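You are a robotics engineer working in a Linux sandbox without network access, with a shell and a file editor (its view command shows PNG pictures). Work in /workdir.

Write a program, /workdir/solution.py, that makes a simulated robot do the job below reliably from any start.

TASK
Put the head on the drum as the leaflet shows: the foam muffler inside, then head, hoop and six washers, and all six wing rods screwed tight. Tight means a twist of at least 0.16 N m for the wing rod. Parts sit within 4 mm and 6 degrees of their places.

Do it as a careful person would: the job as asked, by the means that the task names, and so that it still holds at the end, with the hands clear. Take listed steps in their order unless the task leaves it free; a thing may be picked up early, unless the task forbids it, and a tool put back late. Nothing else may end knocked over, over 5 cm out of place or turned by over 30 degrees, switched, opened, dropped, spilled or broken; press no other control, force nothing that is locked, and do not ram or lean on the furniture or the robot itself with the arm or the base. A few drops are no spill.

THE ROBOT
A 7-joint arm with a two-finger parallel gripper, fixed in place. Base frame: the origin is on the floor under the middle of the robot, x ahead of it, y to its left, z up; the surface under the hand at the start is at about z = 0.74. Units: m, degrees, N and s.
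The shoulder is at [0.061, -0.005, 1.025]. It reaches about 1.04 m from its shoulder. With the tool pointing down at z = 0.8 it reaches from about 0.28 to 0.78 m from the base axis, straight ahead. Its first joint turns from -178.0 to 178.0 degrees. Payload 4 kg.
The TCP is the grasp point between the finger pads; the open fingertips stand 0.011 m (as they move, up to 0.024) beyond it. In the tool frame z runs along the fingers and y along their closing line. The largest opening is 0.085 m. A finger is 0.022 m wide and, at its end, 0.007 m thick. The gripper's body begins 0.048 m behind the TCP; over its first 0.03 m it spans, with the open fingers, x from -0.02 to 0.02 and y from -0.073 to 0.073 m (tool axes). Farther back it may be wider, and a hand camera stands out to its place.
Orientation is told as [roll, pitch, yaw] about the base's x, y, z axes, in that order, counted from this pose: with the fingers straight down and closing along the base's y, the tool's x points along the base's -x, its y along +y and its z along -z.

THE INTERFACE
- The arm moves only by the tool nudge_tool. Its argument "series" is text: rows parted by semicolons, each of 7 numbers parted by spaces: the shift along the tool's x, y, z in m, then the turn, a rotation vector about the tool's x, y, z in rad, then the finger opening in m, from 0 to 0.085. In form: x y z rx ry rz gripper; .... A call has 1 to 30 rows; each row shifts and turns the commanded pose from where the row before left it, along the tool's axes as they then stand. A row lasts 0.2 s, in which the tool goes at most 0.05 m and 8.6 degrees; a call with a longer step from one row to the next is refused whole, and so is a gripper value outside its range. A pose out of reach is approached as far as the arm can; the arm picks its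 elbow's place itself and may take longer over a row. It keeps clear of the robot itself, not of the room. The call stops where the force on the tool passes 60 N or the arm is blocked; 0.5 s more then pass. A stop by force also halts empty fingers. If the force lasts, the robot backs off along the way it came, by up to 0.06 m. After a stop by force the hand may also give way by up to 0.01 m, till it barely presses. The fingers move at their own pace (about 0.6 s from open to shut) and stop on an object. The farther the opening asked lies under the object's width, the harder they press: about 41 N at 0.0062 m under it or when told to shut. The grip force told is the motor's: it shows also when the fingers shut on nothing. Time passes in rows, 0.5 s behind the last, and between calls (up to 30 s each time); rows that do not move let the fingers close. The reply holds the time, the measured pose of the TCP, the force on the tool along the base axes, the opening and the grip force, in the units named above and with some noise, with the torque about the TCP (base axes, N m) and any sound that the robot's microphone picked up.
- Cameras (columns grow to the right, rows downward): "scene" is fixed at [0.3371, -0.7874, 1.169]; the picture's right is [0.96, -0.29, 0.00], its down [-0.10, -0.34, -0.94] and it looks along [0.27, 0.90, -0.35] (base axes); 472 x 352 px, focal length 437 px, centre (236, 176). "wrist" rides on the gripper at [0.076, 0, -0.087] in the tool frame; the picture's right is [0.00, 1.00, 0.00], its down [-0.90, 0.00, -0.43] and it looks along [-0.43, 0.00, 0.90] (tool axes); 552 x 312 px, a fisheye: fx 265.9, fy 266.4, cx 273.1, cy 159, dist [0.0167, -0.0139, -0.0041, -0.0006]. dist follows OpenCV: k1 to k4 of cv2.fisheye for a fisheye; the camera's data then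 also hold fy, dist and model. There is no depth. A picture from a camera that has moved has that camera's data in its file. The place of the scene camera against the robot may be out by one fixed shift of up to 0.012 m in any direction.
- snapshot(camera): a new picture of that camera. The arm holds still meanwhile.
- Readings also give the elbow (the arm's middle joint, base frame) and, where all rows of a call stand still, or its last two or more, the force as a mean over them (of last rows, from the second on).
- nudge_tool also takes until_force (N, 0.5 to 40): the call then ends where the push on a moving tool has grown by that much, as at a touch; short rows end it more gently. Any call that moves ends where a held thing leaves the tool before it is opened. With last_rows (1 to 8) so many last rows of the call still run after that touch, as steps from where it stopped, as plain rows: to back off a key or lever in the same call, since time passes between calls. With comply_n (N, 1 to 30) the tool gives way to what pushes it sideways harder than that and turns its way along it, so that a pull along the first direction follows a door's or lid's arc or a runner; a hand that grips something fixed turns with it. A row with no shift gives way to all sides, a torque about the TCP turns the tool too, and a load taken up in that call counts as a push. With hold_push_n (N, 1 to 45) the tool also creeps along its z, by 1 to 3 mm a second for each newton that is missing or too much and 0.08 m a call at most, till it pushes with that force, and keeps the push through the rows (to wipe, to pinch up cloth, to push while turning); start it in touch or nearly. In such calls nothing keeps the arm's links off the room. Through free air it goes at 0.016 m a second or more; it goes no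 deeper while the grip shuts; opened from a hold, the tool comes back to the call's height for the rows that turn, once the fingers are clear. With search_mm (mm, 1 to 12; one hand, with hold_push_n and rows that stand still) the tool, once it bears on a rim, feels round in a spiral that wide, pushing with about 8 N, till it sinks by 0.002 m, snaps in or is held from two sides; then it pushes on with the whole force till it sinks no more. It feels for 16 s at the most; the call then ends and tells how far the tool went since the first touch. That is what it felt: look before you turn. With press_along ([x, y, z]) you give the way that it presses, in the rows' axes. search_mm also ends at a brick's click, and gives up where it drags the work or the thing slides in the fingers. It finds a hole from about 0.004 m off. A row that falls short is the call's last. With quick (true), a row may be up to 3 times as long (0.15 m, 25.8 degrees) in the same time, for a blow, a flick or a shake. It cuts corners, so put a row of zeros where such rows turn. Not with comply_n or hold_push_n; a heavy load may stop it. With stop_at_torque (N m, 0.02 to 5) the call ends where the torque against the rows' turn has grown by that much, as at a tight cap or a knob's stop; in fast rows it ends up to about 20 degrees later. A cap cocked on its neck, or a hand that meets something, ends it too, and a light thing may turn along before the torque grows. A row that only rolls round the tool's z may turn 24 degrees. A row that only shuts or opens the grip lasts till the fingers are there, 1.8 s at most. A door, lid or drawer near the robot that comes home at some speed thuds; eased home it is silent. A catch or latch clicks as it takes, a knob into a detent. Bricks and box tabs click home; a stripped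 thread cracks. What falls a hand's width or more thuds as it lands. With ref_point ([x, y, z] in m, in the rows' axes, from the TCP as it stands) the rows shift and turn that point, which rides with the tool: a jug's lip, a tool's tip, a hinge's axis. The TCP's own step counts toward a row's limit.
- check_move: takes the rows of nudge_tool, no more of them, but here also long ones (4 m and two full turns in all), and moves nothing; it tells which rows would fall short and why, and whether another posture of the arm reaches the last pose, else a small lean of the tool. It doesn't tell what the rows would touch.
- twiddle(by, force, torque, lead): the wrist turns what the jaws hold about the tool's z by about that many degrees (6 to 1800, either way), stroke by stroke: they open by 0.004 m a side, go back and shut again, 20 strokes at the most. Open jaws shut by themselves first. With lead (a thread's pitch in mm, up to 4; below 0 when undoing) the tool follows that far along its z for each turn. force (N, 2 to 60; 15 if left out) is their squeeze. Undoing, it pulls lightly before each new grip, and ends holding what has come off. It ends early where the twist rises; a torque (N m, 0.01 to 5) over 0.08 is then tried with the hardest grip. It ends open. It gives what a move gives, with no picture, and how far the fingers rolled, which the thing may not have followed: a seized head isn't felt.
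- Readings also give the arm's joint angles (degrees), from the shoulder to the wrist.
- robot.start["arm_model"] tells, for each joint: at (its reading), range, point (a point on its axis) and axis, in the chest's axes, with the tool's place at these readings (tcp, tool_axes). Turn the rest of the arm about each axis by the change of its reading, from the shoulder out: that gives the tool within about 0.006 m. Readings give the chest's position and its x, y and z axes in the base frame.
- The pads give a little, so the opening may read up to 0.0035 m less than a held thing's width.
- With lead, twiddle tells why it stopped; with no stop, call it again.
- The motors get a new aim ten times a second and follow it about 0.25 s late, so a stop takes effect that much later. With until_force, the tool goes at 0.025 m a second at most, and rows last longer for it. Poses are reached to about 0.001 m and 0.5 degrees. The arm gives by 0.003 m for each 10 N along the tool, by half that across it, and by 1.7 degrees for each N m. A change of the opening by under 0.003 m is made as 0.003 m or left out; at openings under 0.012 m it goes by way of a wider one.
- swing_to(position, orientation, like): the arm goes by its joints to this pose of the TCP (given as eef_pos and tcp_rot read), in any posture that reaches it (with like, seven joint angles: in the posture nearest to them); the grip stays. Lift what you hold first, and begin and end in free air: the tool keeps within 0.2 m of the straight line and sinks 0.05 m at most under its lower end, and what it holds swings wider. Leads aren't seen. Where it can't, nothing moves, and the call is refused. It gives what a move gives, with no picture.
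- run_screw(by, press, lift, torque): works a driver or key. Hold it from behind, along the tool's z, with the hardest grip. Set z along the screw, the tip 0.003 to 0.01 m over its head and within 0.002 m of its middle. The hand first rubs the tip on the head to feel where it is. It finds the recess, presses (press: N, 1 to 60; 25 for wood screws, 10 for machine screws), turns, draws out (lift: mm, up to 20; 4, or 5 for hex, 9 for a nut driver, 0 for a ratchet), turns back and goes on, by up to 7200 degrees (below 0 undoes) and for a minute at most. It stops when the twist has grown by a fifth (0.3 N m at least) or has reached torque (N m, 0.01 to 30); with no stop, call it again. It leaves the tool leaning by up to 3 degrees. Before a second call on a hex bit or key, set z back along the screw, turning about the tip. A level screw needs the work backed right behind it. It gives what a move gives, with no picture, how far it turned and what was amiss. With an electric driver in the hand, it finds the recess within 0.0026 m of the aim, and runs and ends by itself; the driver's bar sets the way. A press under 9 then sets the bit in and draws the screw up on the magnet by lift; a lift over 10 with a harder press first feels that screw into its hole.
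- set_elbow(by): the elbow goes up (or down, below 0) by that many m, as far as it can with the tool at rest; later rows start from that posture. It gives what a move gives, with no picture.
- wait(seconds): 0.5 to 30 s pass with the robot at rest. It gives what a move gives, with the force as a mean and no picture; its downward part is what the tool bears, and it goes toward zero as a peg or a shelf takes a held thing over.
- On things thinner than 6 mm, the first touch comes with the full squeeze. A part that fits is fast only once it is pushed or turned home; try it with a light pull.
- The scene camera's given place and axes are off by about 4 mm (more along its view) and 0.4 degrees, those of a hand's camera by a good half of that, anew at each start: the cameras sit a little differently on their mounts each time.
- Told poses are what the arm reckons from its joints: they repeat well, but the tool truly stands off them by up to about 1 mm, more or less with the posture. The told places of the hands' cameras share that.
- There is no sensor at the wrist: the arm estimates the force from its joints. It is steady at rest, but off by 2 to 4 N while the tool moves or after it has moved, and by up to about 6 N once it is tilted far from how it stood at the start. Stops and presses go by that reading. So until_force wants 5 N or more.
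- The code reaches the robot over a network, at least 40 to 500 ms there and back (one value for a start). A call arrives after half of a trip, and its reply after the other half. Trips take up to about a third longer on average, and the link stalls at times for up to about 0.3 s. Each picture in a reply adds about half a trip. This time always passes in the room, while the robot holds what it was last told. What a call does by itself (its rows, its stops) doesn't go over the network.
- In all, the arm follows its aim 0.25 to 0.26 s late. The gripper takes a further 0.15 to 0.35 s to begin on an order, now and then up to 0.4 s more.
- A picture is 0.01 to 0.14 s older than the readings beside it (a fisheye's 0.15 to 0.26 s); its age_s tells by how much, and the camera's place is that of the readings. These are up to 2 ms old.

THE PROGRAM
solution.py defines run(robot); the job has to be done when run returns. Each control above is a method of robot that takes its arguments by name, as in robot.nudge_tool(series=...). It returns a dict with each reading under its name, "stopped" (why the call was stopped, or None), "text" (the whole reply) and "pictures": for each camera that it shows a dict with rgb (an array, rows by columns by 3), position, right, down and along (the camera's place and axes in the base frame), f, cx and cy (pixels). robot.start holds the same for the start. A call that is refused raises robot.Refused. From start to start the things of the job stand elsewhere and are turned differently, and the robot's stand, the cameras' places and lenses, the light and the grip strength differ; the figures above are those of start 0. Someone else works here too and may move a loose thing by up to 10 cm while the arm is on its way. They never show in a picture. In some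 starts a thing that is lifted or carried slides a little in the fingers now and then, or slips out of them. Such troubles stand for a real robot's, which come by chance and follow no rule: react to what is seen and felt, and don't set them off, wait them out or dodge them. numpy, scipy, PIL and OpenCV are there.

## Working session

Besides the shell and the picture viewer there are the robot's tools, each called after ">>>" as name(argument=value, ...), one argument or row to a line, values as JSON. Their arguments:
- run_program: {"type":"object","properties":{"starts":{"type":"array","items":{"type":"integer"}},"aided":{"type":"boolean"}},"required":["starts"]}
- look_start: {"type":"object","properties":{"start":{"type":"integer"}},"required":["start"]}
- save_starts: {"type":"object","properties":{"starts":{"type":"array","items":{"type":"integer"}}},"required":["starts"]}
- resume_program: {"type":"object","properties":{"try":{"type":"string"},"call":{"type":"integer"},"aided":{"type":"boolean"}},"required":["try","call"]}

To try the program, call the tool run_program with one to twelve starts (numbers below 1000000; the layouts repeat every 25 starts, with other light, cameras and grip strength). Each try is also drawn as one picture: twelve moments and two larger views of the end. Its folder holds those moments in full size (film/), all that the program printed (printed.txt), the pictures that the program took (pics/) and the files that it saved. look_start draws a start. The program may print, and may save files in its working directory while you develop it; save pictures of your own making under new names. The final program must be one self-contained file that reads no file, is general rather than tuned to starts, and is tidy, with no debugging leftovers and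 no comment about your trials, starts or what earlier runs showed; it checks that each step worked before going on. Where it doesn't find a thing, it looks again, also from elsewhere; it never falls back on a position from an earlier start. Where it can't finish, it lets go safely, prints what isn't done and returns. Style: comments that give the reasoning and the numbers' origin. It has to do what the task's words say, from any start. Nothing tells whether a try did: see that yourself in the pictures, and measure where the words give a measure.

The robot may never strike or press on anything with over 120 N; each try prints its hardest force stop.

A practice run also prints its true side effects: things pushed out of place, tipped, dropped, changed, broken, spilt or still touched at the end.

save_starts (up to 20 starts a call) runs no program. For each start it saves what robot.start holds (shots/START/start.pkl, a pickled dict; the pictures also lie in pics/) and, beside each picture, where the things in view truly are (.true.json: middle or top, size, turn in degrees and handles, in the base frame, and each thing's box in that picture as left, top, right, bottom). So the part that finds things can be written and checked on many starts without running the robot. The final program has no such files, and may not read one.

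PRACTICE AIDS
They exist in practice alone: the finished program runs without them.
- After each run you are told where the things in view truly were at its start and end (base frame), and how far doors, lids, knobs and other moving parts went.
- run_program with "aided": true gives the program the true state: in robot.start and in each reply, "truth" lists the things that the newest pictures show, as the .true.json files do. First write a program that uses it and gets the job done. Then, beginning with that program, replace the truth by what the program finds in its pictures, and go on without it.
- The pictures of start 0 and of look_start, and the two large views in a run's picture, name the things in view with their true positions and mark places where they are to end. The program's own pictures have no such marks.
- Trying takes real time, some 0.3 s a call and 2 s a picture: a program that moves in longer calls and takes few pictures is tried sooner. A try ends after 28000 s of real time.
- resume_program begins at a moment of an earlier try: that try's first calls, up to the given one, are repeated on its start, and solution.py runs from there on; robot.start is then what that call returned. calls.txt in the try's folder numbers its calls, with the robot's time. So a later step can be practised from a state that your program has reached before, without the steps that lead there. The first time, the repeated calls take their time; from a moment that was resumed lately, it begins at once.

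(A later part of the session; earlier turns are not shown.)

```bash
cd /workdir && cat src/d_view.py src/e_board.py src/f_fit.py
```

```text
# ---------------------------------------------------------------------------- pictures

class View:
    """A picture of the hand's fisheye camera. `mount` is what is known of the camera's seat error,
    a shift (m) and a turn (rad) in its own axes; `gain` takes out the colour cast; `hand` is the
    tool's pose and opening; `screens` are solids that hide what is behind them."""

    def __init__(self, picture, mount, gain, hand, screens=()):
        self.rgb = np.asarray(picture["rgb"], np.float32) * np.float32(gain)
        self.height, self.width = self.rgb.shape[:2]
        told = np.column_stack([picture["right"], picture["down"], picture["along"]])
        self.told_axes = Rotation.from_matrix(told).as_matrix()
        self.told_origin = np.array(picture["position"], float)
        self.focal = np.array([picture["f"], picture.get("fy", picture["f"])])
        self.centre = np.array([picture["cx"], picture["cy"]])
        self.k = np.array(picture["dist"], float)
        self.seat(mount)
        self.screens = screens
        self.free = self.clear_of_hand(*hand)
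        self.smooth = cv2.GaussianBlur(self.rgb, (0, 0), 0.7)
        # Logarithms make colours and contrasts the same in light and shade; the 8 tames the noise in the dark.
        self.log = np.log(self.smooth + 8)
        self.warm = self.log[..., 0] - self.log[..., 1]
        self.blue = self.log[..., 2] - self.log[..., 1]

    def clear_of_hand(self, p, R, opening):
        """The pixels that show neither the fingers nor the lens's black corners."""
        rows, columns = np.mgrid[:self.height, :self.width]
        off_axis = np.hypot(columns - self.centre[0], rows - self.centre[1]) / self.focal[0]
        free = (off_axis < 1.08).astype(np.uint8)
        balls = hand_shape(round(opening, 3))
        for side in (-1, 1):
            finger = balls[(side * balls[:, 1] > opening / 2 - 1e-3) & (balls[:, 2] > -0.06)]
            for part in (finger[finger[:, 3] == 0], finger[finger[:, 2] < tip_reach(opening) - 0.037]):
                outline = cv2.convexHull(self.project(p + part[:, :3] @ R.T).astype(np.int32))
                cv2.fillConvexPoly(free, outline, 0)
        return cv2.erode(free, np.ones((13, 13)), borderValue=0).astype(np.float32)

    def seat(self, mount):
        self.origin = self.told_origin + self.told_axes @ mount[:3]
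        self.axes = self.told_axes @ Rotation.from_rotvec(mount[3:6]).as_matrix()

    def bend(self, theta):
        t = theta * theta
        return theta * (1 + t * (self.k[0] + t * (self.k[1] + t * (self.k[2] + t * self.k[3]))))

    def project(self, points):
        c = (np.asarray(points) - self.origin) @ self.axes
        r = np.maximum(np.hypot(c[..., 0], c[..., 1]), 1e-9)
        theta = np.arctan2(r, c[..., 2])
        radius = self.bend(np.minimum(theta, 1.3)) + 5 * np.maximum(theta - 1.3, 0)
        return self.centre + self.focal * c[..., :2] * (radius / r)[..., None]

    def rays(self, pixels):
        m = (np.asarray(pixels, float) - self.centre) / self.focal
        radius = np.maximum(np.hypot(m[..., 0], m[..., 1]), 1e-9)
        theta = radius.copy()
        for _ in range(6):
            theta = np.minimum(theta + radius - self.bend(theta), 1.4)
        c = np.concatenate([m * (np.sin(theta) / radius)[..., None], np.cos(theta)[..., None]], -1)
        return c @ self.axes.T

    def on_level(self, pixels, z):
        d = self.rays(pixels)
        return self.origin + d * ((z - self.origin[2]) / np.minimum(d[..., 2], -1e-3))[..., None]

    def sample(self, image, pixels):
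        """The image's values at these pixels, interpolated; zero outside."""
        flat = np.asarray(pixels, np.float32).reshape(-1, 2)
        padded = np.zeros((len(flat) // 1000 + 1, 1000, 2), np.float32)     # OpenCV wants a picture's shape
        padded.reshape(-1, 2)[:len(flat)] = flat
        values = cv2.remap(np.asarray(image, np.float32), padded, None, cv2.INTER_LINEAR)
        return values.reshape(-1, *image.shape[2:])[:len(flat)].reshape(np.shape(pixels)[:-1] + image.shape[2:])

    @cached_property
    def depth(self):
        """How far off each pixel's sight line meets a screen, as far as 1 m; 0 where the hand is."""
        rows, columns = np.mgrid[:self.height:2, :self.width:2] + 0.5
        rays = self.rays(np.dstack([columns, rows]))
        depth = np.min([np.ones(rows.shape)] + [solid.entry(self.origin, rays) for solid in self.screens], 0)
        return np.float32(depth).repeat(2, 0).repeat(2, 1)[:self.height, :self.width] * self.free

    def shows(self, points, pixels):
        """Which of the points are in the picture, and hidden neither by the hand nor by a screen."""
        return np.linalg.norm(points - self.origin, axis=-1) < self.sample(self.depth, pixels) + 0.004

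    # Colour classes, as log(red / green) and log(blue / green) after the cast is taken out:
    # table -0.21, -0.24; wood 0.18, -0.35; foam 0.13, -0.65; washers 0.9, -0.2; shirt 0.6, -0.5.
    @cached_property
    def red(self):
        return np.minimum(self.warm + self.blue, 0.45) * (self.blue < 0.2)

    @cached_property
    def dark(self):
        return -self.log[..., 1]

    @cached_property
    def black(self):
        return -self.log.max(2)

    @cached_property
    def greyness(self):
        """Zero for the table, for wood and for their blends; 0.3 for black, white and steel."""
        return self.blue + 0.316 + 0.244 * self.warm

    @cached_property
    def steel(self):
        return np.clip((self.greyness - 0.13) / 0.1, -1, 1)

    @cached_property
    def foam(self):
        yellow = np.minimum((-self.blue - 1.3 * self.warm - 0.25) / 0.15, (self.warm + 0.06) / 0.06)
        return np.clip(yellow, 0, 1)

    @cached_property
    def cloth(self):
        return np.float32(self.warm > 0.42)

    @cached_property
    def rod(self):
        """How much each pixel looks like part of a wing rod (0 to 1): greyer than the ground about it, as
        black as only a wing is, or a thin warm streak, the steel shank, on the green table."""
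        grey = self.greyness
        ground = np.float32((self.green() | self.wood()) & (self.free > 0) & (grey < 0.16))
        usual = cv2.GaussianBlur(grey * ground, (0, 0), 12) / (cv2.GaussianBlur(ground, (0, 0), 12) + 1e-4)
        value = self.smooth.max(2)
        light = np.median(value[ground > 0]) if ground.any() else 100
        dent = cv2.morphologyEx(self.log[..., 1], cv2.MORPH_BLACKHAT, np.ones((29, 29)))
        black = np.maximum(np.minimum((dent - 0.3) / 0.4, (0.45 - value / light) / 0.15),
                           np.minimum((dent - 0.85) / 0.25, (0.75 - value / light) / 0.15))
        behind = cv2.morphologyEx(self.warm, cv2.MORPH_OPEN, np.ones((13, 13)))
        streak = (self.warm - behind - 0.06) / 0.12 * (behind < -0.08)
        rod = np.maximum((grey - usual - 0.03) / 0.12, streak) * (self.warm < 0.45)     # no washer or cloth
        rod = np.clip(np.maximum(rod, black), 0, 1)
        # Anything too wide for a wing is something else: the drum head, a cloth, the floor.
        wide = cv2.morphologyEx(cv2.blur(rod, (5, 5)), cv2.MORPH_OPEN, np.ones((45, 45)))
        return np.clip(rod - cv2.dilate(wide, np.ones((9, 9))), 0, 1) * (self.blue < 0.2)

    def green(self):
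        return (self.warm < -0.08) & (self.blue < -0.08)

    def wood(self):
        return (self.warm > 0.05) & (self.warm < 0.36) & (self.blue < -0.18) & (self.blue > -0.52)


def colour_gain(rgb):
    """Channel gains that give the green table its usual colour."""
    pixels = cv2.blur(np.asarray(rgb, np.float32), (5, 5)).reshape(-1, 3)
    table = pixels[(pixels[:, 1] > 1.1 * pixels[:, [0, 2]].max(1)) & (pixels[:, 1] > 60)]
    if len(table) < 2000:
        return np.ones(3)
    return np.array([0.795, 1.0, 0.77]) / np.median(table / table[:, 1:2], axis=0)


# ---------------------------------------------------------------------------- the work board

class Board:
    """The work board and its fixtures. Its frame has a pointing away from the robot and b to the
    left; all sizes were measured off calibrated pictures."""
    TOP, HALF = 0.754, np.array([0.165, 0.435])
    RACK_TOP, STRIP_TOP, ROW = 0.792, 0.770, -0.142

    def __init__(self, x, y, yaw):
        self.origin, self.yaw, self.axes = np.array([x, y, 0.0]), yaw, turn(UP, yaw)
        self.rack_holes = [self.place(self.ROW, 0.17 + 0.047 * k, self.RACK_TOP) for k in range(6)]
        self.washer_seats = [self.place(self.ROW, -0.18 - 0.045 * k, self.STRIP_TOP) for k in range(6)]
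        self.rack = self.block(-0.157, -0.127, 0.15, 0.425, self.RACK_TOP)
        self.solids = [self.block(-0.165, 0.165, -0.435, 0.435, self.TOP), self.rack,
                       self.block(-0.157, -0.127, -0.42, -0.165, self.STRIP_TOP),
                       post(self.place(0.022, 0.295), TABLE, 0.798, 0.06)]      # the head's pedestal
        self.leaflet = self.block(0.19, 0.40, -0.21, 0.21, 1.0)

    def place(self, a, b, z=0.0):
        return self.origin + self.axes @ [a, b, z]

    def moved(self, dx, dy, degrees):
        return Board(self.origin[0] + dx, self.origin[1] + dy, self.yaw + degrees)

    def local(self, points):
        return (points - self.origin) @ self.axes

    def grid(self, corner, far_corner, step, heights):
        a, b, z = np.meshgrid(*[np.arange(low, high, step) for low, high in zip(corner, far_corner)], heights)
        return np.column_stack([a.ravel(), b.ravel(), z.ravel()]) @ self.axes.T + self.origin

    def block(self, a0, a1, b0, b1, top):
        return Box(self.place((a0 + a1) / 2, (b0 + b1) / 2, (TABLE + top) / 2), self.axes,
                   [(a1 - a0) / 2, (b1 - b0) / 2, (top - TABLE) / 2])


def find_board(views):
    """Lays the board's outline over a bird's-eye map of wood against table. Gives the best board and
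    the share of its outline that the pictures bear out."""
    cell = 0.006
    x, y = np.meshgrid(np.arange(-0.5, 1.4, cell), np.arange(-1.3, 1.3, cell), indexing="ij")
    votes = np.zeros(x.shape, np.float32)
    for view in views:
        pixels = view.project(np.stack([x, y, np.full(x.shape, Board.TOP)], -1))
        votes += view.sample((1.0 * view.wood() - view.green()) * view.free, pixels)
    votes = np.clip(votes, -1, 1)
    u, v = np.meshgrid(*[np.arange(-85, 86) * cell] * 2, indexing="ij")
    best = (-np.inf, None)
    for yaw in np.arange(-90, 90, 2.0):
        c, s = heading(yaw)[:2]
        outside = np.maximum(np.abs(c * u + s * v) - Board.HALF[0], np.abs(c * v - s * u) - Board.HALF[1])
        stencil = np.float32(-np.clip(outside / cell, -1, 1) * (np.abs(outside) < 0.035))
        score = cv2.filter2D(votes, -1, stencil, borderType=cv2.BORDER_CONSTANT) / np.abs(stencil).sum()
        i = np.unravel_index(np.argmax(score), score.shape)
        if score[i] > best[0]:
            best = (score[i], (x[i], y[i], yaw))
    share, (x, y, yaw) = best
    return Board(x, y, yaw if heading(yaw)[:2] @ [x, y] > 0 else wrap(yaw + 180)), share


# ---------------------------------------------------------------------------- fitting shapes to pictures

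def ring(radius, z=0.0, centre=(0.0, 0.0), n=24):
    t = np.arange(n) * 2 * np.pi / n
    return np.column_stack([centre[0] + radius * np.cos(t), centre[1] + radius * np.sin(t), np.full(n, z)])


def barrel(radius, low, high, n=24):
    return np.vstack([ring(radius, low, n=n), ring(radius, high, n=n)])


class Shape:
    """What a thing looks like: convex parts in its own frame, and the paint (a channel of View) that is
    high on it. Of a solid only the common outline of the parts shows, else each part's own; outlines
    nearer to its axis than `core` are left out."""

    def __init__(self, parts, paint=None, solid=True, core=0.0):
        self.parts, self.paint, self.solid, self.core = parts, paint, solid, core


def outline(view, shape, p, R):
    """Visible points along the shape's outline, in its frame, with their outward normals in the picture."""
    hulls, points, normals, owner = [], [], [], []
    for k, part in enumerate(shape.parts):
        pixels = view.project(p + part @ R.T)
        order = cv2.convexHull(pixels.astype(np.float32), returnPoints=False).ravel()
        order = np.append(order, order[0])
        sides = np.diff(pixels[order], axis=0)
        lengths = np.hypot(*sides.T) + 1e-9
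        outward = sides[:, ::-1] * [1, -1] / lengths[:, None]
        hulls.append((outward, (outward * pixels[order[:-1]]).sum(1)))
        walked = np.cumsum(lengths)
        marks = np.linspace(0, walked[-1], int(np.clip(walked[-1] / 2.5, 8, 120)), endpoint=False)
        i = np.searchsorted(walked, marks, side="right")
        back = ((walked[i] - marks) / lengths[i])[:, None]
        points.append(part[order[i]] * back + part[order[i + 1]] * (1 - back))
        normals.append(outward[i])
        owner.append(np.full(len(i), k))
    points, normals, owner = np.vstack(points), np.vstack(normals), np.concatenate(owner)
    world = p + points @ R.T
    pixels = view.project(world)
    keep = view.shows(world, pixels) & (np.hypot(points[:, 0], points[:, 1]) >= shape.core)
    if shape.solid:
        for k, (outward, offsets) in enumerate(hulls):
            keep &= (owner == k) | (((pixels + 1.5 * normals) @ outward.T - offsets).max(1) > 0)
    return points[keep], normals[keep]


def edges_near(view, paint, pixels, normals, span):
    """For each outline point, how far out along its normal the clearest edge lies, and how clear it is
    (0 to 1). A paint is a channel that is high inside the body; without one, any change of colour counts."""
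    steps = np.arange(-span - 1, span + 1.1, 0.5)
    profile = view.sample(getattr(view, paint or "smooth"), pixels[:, None] + normals[:, None] * steps[:, None])
    drop = profile[:, :-4] - profile[:, 4:]
    if paint:
        drop = np.maximum(drop, 0)
    else:
        drop = np.linalg.norm(drop, axis=-1) / (profile.mean((1, 2))[:, None] + 20)
    steps = steps[2:-2]
    peaks = np.zeros(drop.shape, bool)
    peaks[:, 1:-1] = (drop[:, 1:-1] >= drop[:, :-2]) & (drop[:, 1:-1] > drop[:, 2:])
    merit = peaks * drop / (drop + 0.25) * np.exp(-0.5 * (steps / span) ** 2)
    i, rows = np.clip(merit.argmax(1), 1, len(steps) - 2), np.arange(len(drop))
    before, top, after = drop[rows, i - 1], drop[rows, i], drop[rows, i + 1]
    fine = 0.25 * (after - before) / np.maximum(2 * top - before - after, 1e-6)
    return steps[i] + np.clip(fine, -0.25, 0.25), peaks[rows, i] * np.clip(top / 0.15 - 0.4, 0, 1)


def fit(views, shape, p, R, play, spans=(5, 3, 2, 2)):
    """Pulls a shape's outline onto the edges in the pictures, searching so many pixels to either side in
    each round. The paint tells which edge is meant, but misplaces it by a pixel, so the narrow rounds do
    without. `play` is how far the guess may be out along and about the base axes (m, degrees; 0 holds it).
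    Gives the pose and the share of the visible outline that lies on an edge."""
    scale = np.r_[play[:3], np.radians(play[3:])]
    x, share = np.zeros(6), 0.0

    def pose(x):
        return p + x[:3] * scale[:3], Rotation.from_rotvec(x[3:] * scale[3:]).as_matrix() @ R

    for span in spans:
        here, axes = pose(x)
        slopes, misses, clear = [], [], []
        for view in views:
            points, normals = outline(view, shape, here, axes)
            if not len(points):
                continue
            arms = points @ axes.T
            pixels = view.project(here + arms)
            miss, clearness = edges_near(view, shape.paint if span > 2 else None, pixels, normals, span)
            push = np.stack([((view.project(here + arms + 1e-4 * e) - pixels) * normals).sum(1) / 1e-4
                             for e in np.eye(3)], 1)
            slopes.append(np.hstack([push, np.cross(arms, push)]) * scale)
            misses.append(miss)
            clear.append(clearness)
        if sum(map(len, misses)) < 8:
            return p, R, 0.0
        J, miss, clear = np.vstack(slopes), np.concatenate(misses), np.concatenate(clear)
        step = np.zeros(6)
        for width in span * np.array([2.0, 0.8, 0.5, 0.35, 0.3]):
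            # Neighbouring points err together, so each counts as if it were a few pixels unsure.
            weight = 0.3 * clear / (1 + ((miss - J @ step) / width) ** 2) ** 2
            step = np.linalg.solve(J.T @ (J * weight[:, None]) + np.eye(6), J.T @ (weight * miss) - x)
        x = x + step
        share = np.mean(clear * (np.abs(miss - J @ step) < 1))
    return (*pose(x), share)


def seek(views, paint, marks, guess, reach, yaws, lifts):
    """Slides, turns and lifts a pattern of marks (x, y, z, weight) within reach of the guess to where it
    gathers most paint."""
    steps = np.arange(-reach, reach + 0.001, 0.003)
    grid = guess + np.array([(x, y, z) for x in steps for y in steps for z in lifts])
    images = [cv2.GaussianBlur(getattr(view, paint), (0, 0), 1.5) * view.free for view in views]
    scores = np.zeros((len(yaws), len(grid)))
    for score, yaw in zip(scores, yaws):
        points = grid[:, None] + marks[:, :3] @ turn(UP, yaw).T
        for view, image in zip(views, images):
            score += view.sample(image, view.project(points)) @ marks[:, 3]
    k, i = np.unravel_index(np.argmax(scores), scores.shape)
    return grid[i], turn(UP, yaws[k])


def votes(views, images, points):
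    """The mean of the images over the pictures that show each point. Near pictures count more, and one
    picture alone is held in doubt."""
    total, weights = np.zeros(len(points)), np.zeros(len(points))
    for view, image in zip(views, images):
        pixels = view.project(points)
        weight = view.shows(points, pixels) * 0.06 / ((points - view.origin) ** 2).sum(1)
        total += weight * view.sample(image, pixels)
        weights += weight
    return total / (weights + 1)


def peaks(points, scores, least, apart):
    """The best-scoring points, no two nearer than `apart`."""
    points = points[scores > least][np.argsort(-scores[scores > least])]
    found = []
    while len(points):
        found.append(points[0])
        points = points[np.linalg.norm(points - points[0], axis=1) > apart]
    return found
```

```bash
cd /workdir && cat src/g_rods.py src/h_things.py
```

```text
# ---------------------------------------------------------------------------- finding the wing rods

class Rod:
    """A wing rod. Its frame sits in the middle of the wing, with z toward the tip and x along the wing.
    The wing is 32 x 7 mm and reaches from z = -7 to 9 mm, then come a neck, a collar and the shank."""
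    TOP, COLLAR, TIP = -0.007, 0.023, 0.058
    SHAPE = Shape([np.array([(sx * x, sy * 0.0035, z) for sx in (-1, 1) for sy in (-1, 1) for x, z in
                             ((0.0145, -0.007), (0.016, -0.005), (0.016, 0.0035), (0.0145, 0.0055), (0.005, 0.009))]),
                   barrel(0.0038, 0.009, 0.02, 12), barrel(0.0063, 0.02, COLLAR, 12),
                   np.vstack([barrel(0.00225, COLLAR, 0.054, 12), ring(0.001, TIP, n=6)])], "rod")
    STEM_SHAPE = Shape(SHAPE.parts[2:], "rod")
    # Balls that fill the wing and the stem.
    WING = np.array([(x, y, z, 0.0015) for x in np.linspace(-0.0135, 0.0135, 6) for y in (-0.002, 0.002)
                     for z in (-0.005, -0.0005, 0.004)])
    STEM = np.array([(0, 0, z, 0.004 if z < 0.023 else 0.00225) for z in np.linspace(0.011, 0.056, 16)])
    BALLS = np.vstack([WING, STEM])

    def __init__(self, p, R, hole=None, merit=0.0, share=0.0):
        self.p, self.R, self.hole, self.merit, self.share = p, R, hole, merit, share
        self.axis, self.tip = R[:, 2], p + R[:, 2] * self.TIP
        self.score = merit + 400 * share        # a rod in plain view has about 650
        neck, collar = p + 0.007 * self.axis, p + self.COLLAR * self.axis
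        self.solids = [Box(p, R, [0.016, 0.0035, 0.007]), Cylinder(neck, collar, 0.005),
                       Cylinder(collar, self.tip, 0.00225)]

    def polished(self, views, play):
        p, R, share = fit(views, self.SHAPE, self.p, self.R, play, spans=(3, 2, 2))
        return Rod(p, R, self.hole, self.merit, share)


def rod_merit(views, evidence, places, axes):
    """For rods at these poses: the area (mm2, as a mean over the pictures) of rod-like pixels that each
    would cover, less that of others."""
    points = places[:, None] + Rod.BALLS[:, :3] @ axes.transpose(0, 2, 1)
    n, merit = len(Rod.WING), np.zeros(len(places))
    for view, image in zip(views, evidence):
        sight = np.abs(unit(places.mean(0) - view.origin) @ axes)
        pixels = view.project(points)
        values = view.sample(image, pixels) * view.shows(points, pixels)
        merit += values[:, :n].mean(1) * (sight @ [7 * 14, 32 * 14, 32 * 7])
        merit += values[:, n:] @ Rod.STEM[:, 3] * 6000 * np.sqrt(1.0001 - sight[:, 2] ** 2)
    return merit / len(views)


def loose_rod(views, evidence, spot, solids, seed):
    """The rod that best fits the pictures with its wing near the spot: random tries, narrowed down in
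    rounds about the best few of them. Cutting into a solid or floating costs merit."""
    rng = np.random.default_rng(seed)
    axes = Rotation.random(1500, rng).as_matrix()
    axes = axes[(axes[:, 2, 2] < 0.5) & (spot[2] + Rod.TIP * axes[:, 2, 2] > TABLE - 0.008)]
    places = spot + rng.normal(0, 0.002 * (seed + 1), (len(axes), 3))
    for spread, kept in ((1, 24), (0.8, 16), (0.6, 10), (0.45, 6), (0.3, 4), (0.2, 3), (0.1, 2), (0, 1)):
        gap = clearance(places, axes, Rod.BALLS, solids)
        merit = rod_merit(views, evidence, places, axes) - 20000 * np.maximum(np.abs(gap) - 0.0015, 0)
        best = np.resize(np.argsort(-merit)[:kept], 300)
        size = spread * (np.arange(300) >= kept)[:, None] * rng.uniform(0.3, 1.2, (300, 1))
        places = places[best] + size * rng.normal(0, 0.003, (300, 3))
        axes = axes[best] @ Rotation.from_rotvec(size * rng.normal(0, [0.12, 0.12, 0.5], (300, 3))).as_matrix()
    return Rod(places[0], axes[0], None, merit.max()).polished(views, [0.002] * 3 + [8] * 3)


def standing_rod(views, evidence, place, hole=None):
    """The upright rod that best fits the pictures with its wing at this place."""
    axes = np.array([frame(-UP, heading(yaw)) for yaw in range(0, 180, 5)])
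    merit = rod_merit(views, evidence, np.tile(place, (len(axes), 1)), axes)
    return Rod(place, axes[merit.argmax()], hole, merit.max()).polished(views, [0.002, 0.002, 0, 0, 0, 8])


def rod_evidence(view):
    return (cv2.GaussianBlur(view.rod, (0, 0), 1.0) - 0.4) * view.free


def erase(view, image, parts):
    """Blanks what the picture shows of these convex parts."""
    mask = np.zeros(image.shape, np.uint8)
    for part in parts:
        cv2.fillConvexPoly(mask, cv2.convexHull(view.project(part).round().astype(np.int32)), 1)
    image[cv2.dilate(mask, np.ones((5, 5))) > 0] = 0


def seen_hole(view, hole):
    """Where an empty hole of the rack shows in the picture, if it does."""
    if angle(view.origin - hole, UP) < 35:
        p, _, share = fit([view], HOLE, hole, np.eye(3), [0.006, 0.006, 0, 0, 0, 0], (7, 4, 2, 2))
        around = view.project(p + ring(0.0055))        # bare wood, or it is a rod's neck in its collar
        if share > 0.85 and view.sample(view.free, around).min() > 0.5 and view.sample(view.rod, around).mean() < 0.25:
            return p
    return None


def racked_rod(views, evidence, board, k):
    """The rod that stands in this hole of the rack, if any."""
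    hole = board.rack_holes[k]
    place = hole + UP * Rod.COLLAR
    near = [i for i, view in enumerate(views) if all(view.shows(p, view.project(p)) for p in place + ring(0.008, n=4))]
    near = sorted(near, key=lambda i: np.linalg.norm(views[i].origin - place))[:4]
    if not near or any(seen_hole(views[i], hole) is not None for i in near):
        return None
    rod = standing_rod([views[i] for i in near], [evidence[i] for i in near], place, k)
    REJECT(rod, rod.merit > 25 and rod.share > 0.55)
    return rod if rod.merit > 25 and rod.share > 0.55 else None


def find_rods(views, board, corner, far_corner, others, chrome, least):
    """All rods of at least that score whose wings are in this part of the board's frame and not in one of
    the other things. The chrome parts of the drum look like rods, and are blanked."""
    evidence, rods = [rod_evidence(view) for view in views], []
    for view, image in zip(views, evidence):
        erase(view, image, chrome)

    def note(rod):
        rods.append(rod)
        for view, image in zip(views, evidence):
            erase(view, image, [rod.p + part @ rod.R.T for part in Rod.SHAPE.parts])

    def blobs(points):
        return votes(views, [cv2.GaussianBlur(image, (0, 0), 3.5) for image in evidence], points)

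    for k, hole in enumerate(board.rack_holes):
        if np.all((corner < board.local(hole)[:2]) & (board.local(hole)[:2] < far_corner)):
            rod = racked_rod(views, evidence, board, k)
            if rod is not None:
                note(rod)
    solids = board.solids + others
    points = board.grid(corner, far_corner, 0.004, np.arange(TABLE + 0.004, 0.86, 0.005))
    # A wing is at most half its length off what it rests on, or a neck's length over the rack.
    gap = gaps(points[:, None], 0, board.solids)
    points = points[(gap > 0.002) & ((gap < 0.018) | (board.rack.distance(points) < 0.03))]
    points = points[gaps(points[:, None], 0, others) > 0.002]
    for spot in peaks(points, blobs(points), 0.05, 0.012)[:40]:
        near = [k for k, view in enumerate(views) if view.shows(spot, view.project(spot))]
        near = sorted(near, key=lambda k: np.linalg.norm(views[k].origin - spot))[:4]
        if len(near) < 2 or blobs(spot[None])[0] < 0.04:        # it was part of a rod found before
            continue
        tries = []
        for seed in range(5):
            tries.append(loose_rod([views[k] for k in near], [evidence[k] for k in near], spot, solids, seed))
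            rod = max(tries, key=lambda rod: rod.score)
            if rod.share > 0.65 or rod.merit < 25 * seed:       # plainly right, or nothing there
                break
        REJECT(rod, rod.merit > 90 and rod.share > 0.3 and rod.score > least)
        if rod.merit > 90 and rod.share > 0.3 and rod.score > least:
            note(rod)
    return rods


# ---------------------------------------------------------------------------- finding the other things

def six(radius=0.121):
    """The places of the lugs or the ears about the drum's axis."""
    return np.array([radius * heading(60 * k) for k in range(6)])


def marks(*rings):
    return np.vstack([np.column_stack([points, np.full(len(points), weight / len(points))])
                      for points, weight in rings])


def spots(inner, outer):
    """Marks for six round steel parts: paint at the inner radius and none at the outer, away from the drum."""
    on = np.vstack([ring(inner, centre=c, n=4) for c in six()])
    off = np.vstack([ring(outer, centre=c, n=6) for c in six()])
    return marks((on, 1), (off[np.hypot(off[:, 0], off[:, 1]) > 0.12], -1))


# The frames of the shell, the hoop and the head are at the lugs' tops, the ears' tops and the film.
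LUG_TOP, EAR_TOP, FILM_TOP, SHELL_FLOOR = 0.812, 0.828, 0.830, 0.766        # with all parts in place
EAR_ON_BOARD, FILM_ON_PEDESTAL = 0.768, 0.800
SHELL = Shape([ring(r, centre=c) for c in six() for r in (0.008, 0.0045)], solid=False, core=0.116)
HOOP = Shape([ring(r, centre=c) for c in six() for r in (0.012, 0.0047)], solid=False, core=0.116)
EAR = Shape(HOOP.parts[:2], solid=False, core=0.116)
LUG = Shape(SHELL.parts[:2], solid=False, core=0.116)
HEAD = Shape([ring(0.032, n=48), barrel(0.107, -0.013, -0.004, 96)], solid=False)
HOLE = Shape([ring(0.0028)], "dark")
WASHER = Shape([barrel(0.008, -0.0045, 0.0045)], "red")      # its body; a stem goes 3 mm further down
WASHER_TOP = Shape(WASHER.parts + [ring(0.008, 0.0045), ring(0.0046, 0.0045)], solid=False)
WING = Shape(Rod.SHAPE.parts[:1], "black")
MUFFLER = Shape([barrel(0.0275, -0.0305, 0.0305, 48)], "foam")
STANDING_MUFFLER = Shape(MUFFLER.parts + [ring(0.0275, 0.0305, n=48)], "foam", solid=False)
PATTERNS = {SHELL: ("steel", spots(0.0055, 0.012), range(0, 60, 2)),
            HOOP: ("steel", spots(0.0085, 0.016), range(0, 60, 2)),
            HEAD: ("dark", marks((ring(0.027), 1), (ring(0.012), 0.5), (ring(0.038), -1.5)), [0])}
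FLAT = [0.003, 0.003, 0, 0, 0, 2]       # play for a thing that lies level at a known height
FREE = [0.005, 0.005, 0.008, 6, 6, 2]


def find_round(views, shape, guess):
    """The pose of the shell, the hoop or the head, or None: first it is sought level and near the guess,
    then as far off as someone may have moved it, then at any height and tilted."""
    paint, pattern, yaws = PATTERNS[shape]
    lifts = np.arange(0.752, 0.86, 0.012) - guess[2]
    for reach, lifts, play in ((0.012, [0], FLAT), (0.12, [0], FLAT), (0.09, lifts, FREE)):
        p, R = seek(views, paint, pattern, guess, reach, yaws, lifts)
        p, R, share = fit(views, shape, p, R, play, (4, 3, 2, 2) if play is FLAT else (14, 10, 7, 5, 3, 2, 2))
        LOG('   round', round(share, 2), p.round(4), round(bearing(R[:, 0]), 2), 'tilt %.1f' % angle(R[:, 2], UP))
        if share > 0.55:
            return p, R
    return None


def red_spots(view):
    """The pixels at the middles of red blobs, with their areas."""
    red = ndimage.binary_fill_holes((view.red > 0.12) & (view.warm > 0.25) & (view.free > 0))
    _, _, stats, centres = cv2.connectedComponentsWithStats(red.astype(np.uint8))
    return zip(centres[1:], stats[1:, cv2.CC_STAT_AREA])


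def level_washers(view, z):
    """The washers that stand level with their middles at this height, wholly in the picture."""
    found = []
    for pixel, area in red_spots(view):
        p = view.on_level(pixel, z)
        radius = 0.008 * view.focal[0] / np.linalg.norm(p - view.origin)
        if 0.7 < area / (np.pi * radius ** 2) < 1.9:
            p, _, share = fit([view], WASHER, p, np.eye(3), FLAT, (3, 2, 2))
            if share > 0.6 and view.sample(view.free, view.project(p + ring(0.01))).min() > 0.5:
                found.append(p)
    return found


def washer_near(view, place):
    """The washer about this place in a picture from above, if there is one, and whether it stands level."""
    red = [view.on_level(pixel, place[2]) for pixel, area in red_spots(view) if area > 60]
    p = min(red, key=lambda p: np.linalg.norm(p - place), default=None)
    if p is None or np.linalg.norm(p - place) > 0.02:
        return None, False
    _, R, share = fit([view], WASHER_TOP, p, np.eye(3), [0.002, 0.002, 0, 20, 20, 0], (3, 3, 2, 2, 2))
    LOG('      washer tilt %.1f share %.2f' % (angle(R[:, 2], UP), share))
    return fit([view], WASHER, p, np.eye(3), FLAT, (3, 2, 2))[0], angle(R[:, 2], UP) < 6.5 and share > 0.72


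def wing_near(view, place):
    """The upright rod whose wing is about this place in a picture from above, or None."""
    on = np.array([(x, 0, -Rod.TOP) for x in np.linspace(-0.013, 0.013, 9)])
    off = np.array([(x, y, -Rod.TOP) for x in np.linspace(-0.013, 0.013, 9) for y in (-0.0065, 0.0065)])
    p, R = seek([view], "black", marks((on, 1), (off, -1)), place, 0.009, range(0, 180, 6), [0])
    p, R, share = fit([view], WING, p, frame(-UP, R[:, 1]), [0.002, 0.002, 0, 0, 0, 6], (4, 3, 2, 2))
    inside = view.project(p + (on * [1, 1, -1]) @ R.T)
    LOG('      wing share %.2f red %.2f' % (share, view.sample(view.red, inside).max()))
    return Rod(p, R) if share > 0.55 and view.sample(view.red, inside).max() < 0.25 else None


def calibrate(views, board):
    """The camera's seat error and the board's place that best explain where the row of washers shows in
    pictures taken with the hand turned different ways. None if too few washers show."""
    z, seen = Board.STRIP_TOP + 0.0045, []
    for view in views:
        for p in level_washers(view, z):
            k = np.argmin([np.linalg.norm(p - seat) for seat in board.washer_seats])
            if np.linalg.norm(p - board.washer_seats[k]) < 0.022:
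                seen.append((view, k, view.project(p)))
    if len(seen) < 8:
        return None
    # How far the camera may sit off (as stated), and the board as its outline gave it.
    play = np.array([0.002, 0.002, 0.003, 0.004, 0.004, 0.004, 0.1, 0.1, 10])

    def misses(x):
        for view in views:
            view.seat(x[:6] * play[:6])
        seats = board.moved(*(x[6:] * play[6:])).washer_seats
        return np.concatenate([(view.project(at(seats[k], z)) - pixel) / 0.3 for view, k, pixel in seen] + [x])

    x = least_squares(misses, np.zeros(9), loss="soft_l1").x
    LOG('cal', len(seen), np.abs(misses(x)[:-9]).mean() * .3, x * play)
    return x[:6] * play[:6], board.moved(*(x[6:] * play[6:]))


def aligned(views, board):
    """The board turned about its washers and shifted so that the rack's holes are where they show."""
    pairs = [(seat, seat, 0.1) for seat in board.washer_seats]
    pairs += [(hole, seen_hole(view, hole), 1) for view in views for hole in board.rack_holes]
    pairs = [pair for pair in pairs if pair[1] is not None]

    def misses(x):
        other = board.moved(*x)
        return np.concatenate([(other.place(*board.local(old)) - new)[:2] * weight / 0.0005
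                               for old, new, weight in pairs])

    LOG('aligned', len(pairs) - 6)
    return board.moved(*least_squares(misses, np.zeros(3), loss="cauchy", x_scale=[1e-3, 1e-3, 0.1]).x)


def find_muffler(views, board, corner, far_corner):
    """The muffler's pose, standing or lying in this part of the board's frame, or None."""
    points = board.grid(corner, far_corner, 0.008, [0.768, 0.784, 0.797, 0.83])
    scores = votes(views, [cv2.GaussianBlur(view.foam, (0, 0), 14) for view in views], points)
    for spot in peaks(points, scores, 0.3, 0.04)[:3]:
        near = sorted(views, key=lambda view: np.linalg.norm(view.origin - spot))[:3]
        options = [fit(near, MUFFLER, spot, R, [0.01] * 3 + [12] * 3, (14, 9, 5, 3, 2, 2))
                   for R in [np.eye(3)] + [frame(heading(yaw), UP) for yaw in range(0, 180, 30)]]
        p, R, share = max(options, key=lambda option: option[2])
        LOG('   muffler', np.round([o[2] for o in options], 2), p.round(4), round(angle(R[:, 2], UP)))
        if share > 0.36:        # in its black ring, half of its outline hardly shows
            if abs(R[2, 2]) > 0.85:
                upright = frame(R[:, 2] * np.sign(R[2, 2]), R[:, 1])
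                p, R, share = fit(near, STANDING_MUFFLER, p, upright, [0.003] * 3 + [5] * 3, (3, 2, 2, 2))
            return p, R
    return None


def find_cloths(views, board):
    """The cloths beyond either end of the board, as heaps."""
    heaps = []
    for near, far in ((0.42, 0.7), (-0.7, -0.42)):
        points = board.grid((-0.36, near), (0.2, far), 0.012, np.arange(0.746, 0.81, 0.012))
        points = points[votes(views, [view.cloth for view in views], points) > 0.55]
        if len(points):
            heaps.append(Heap(points, 0.008))
    return heaps
```

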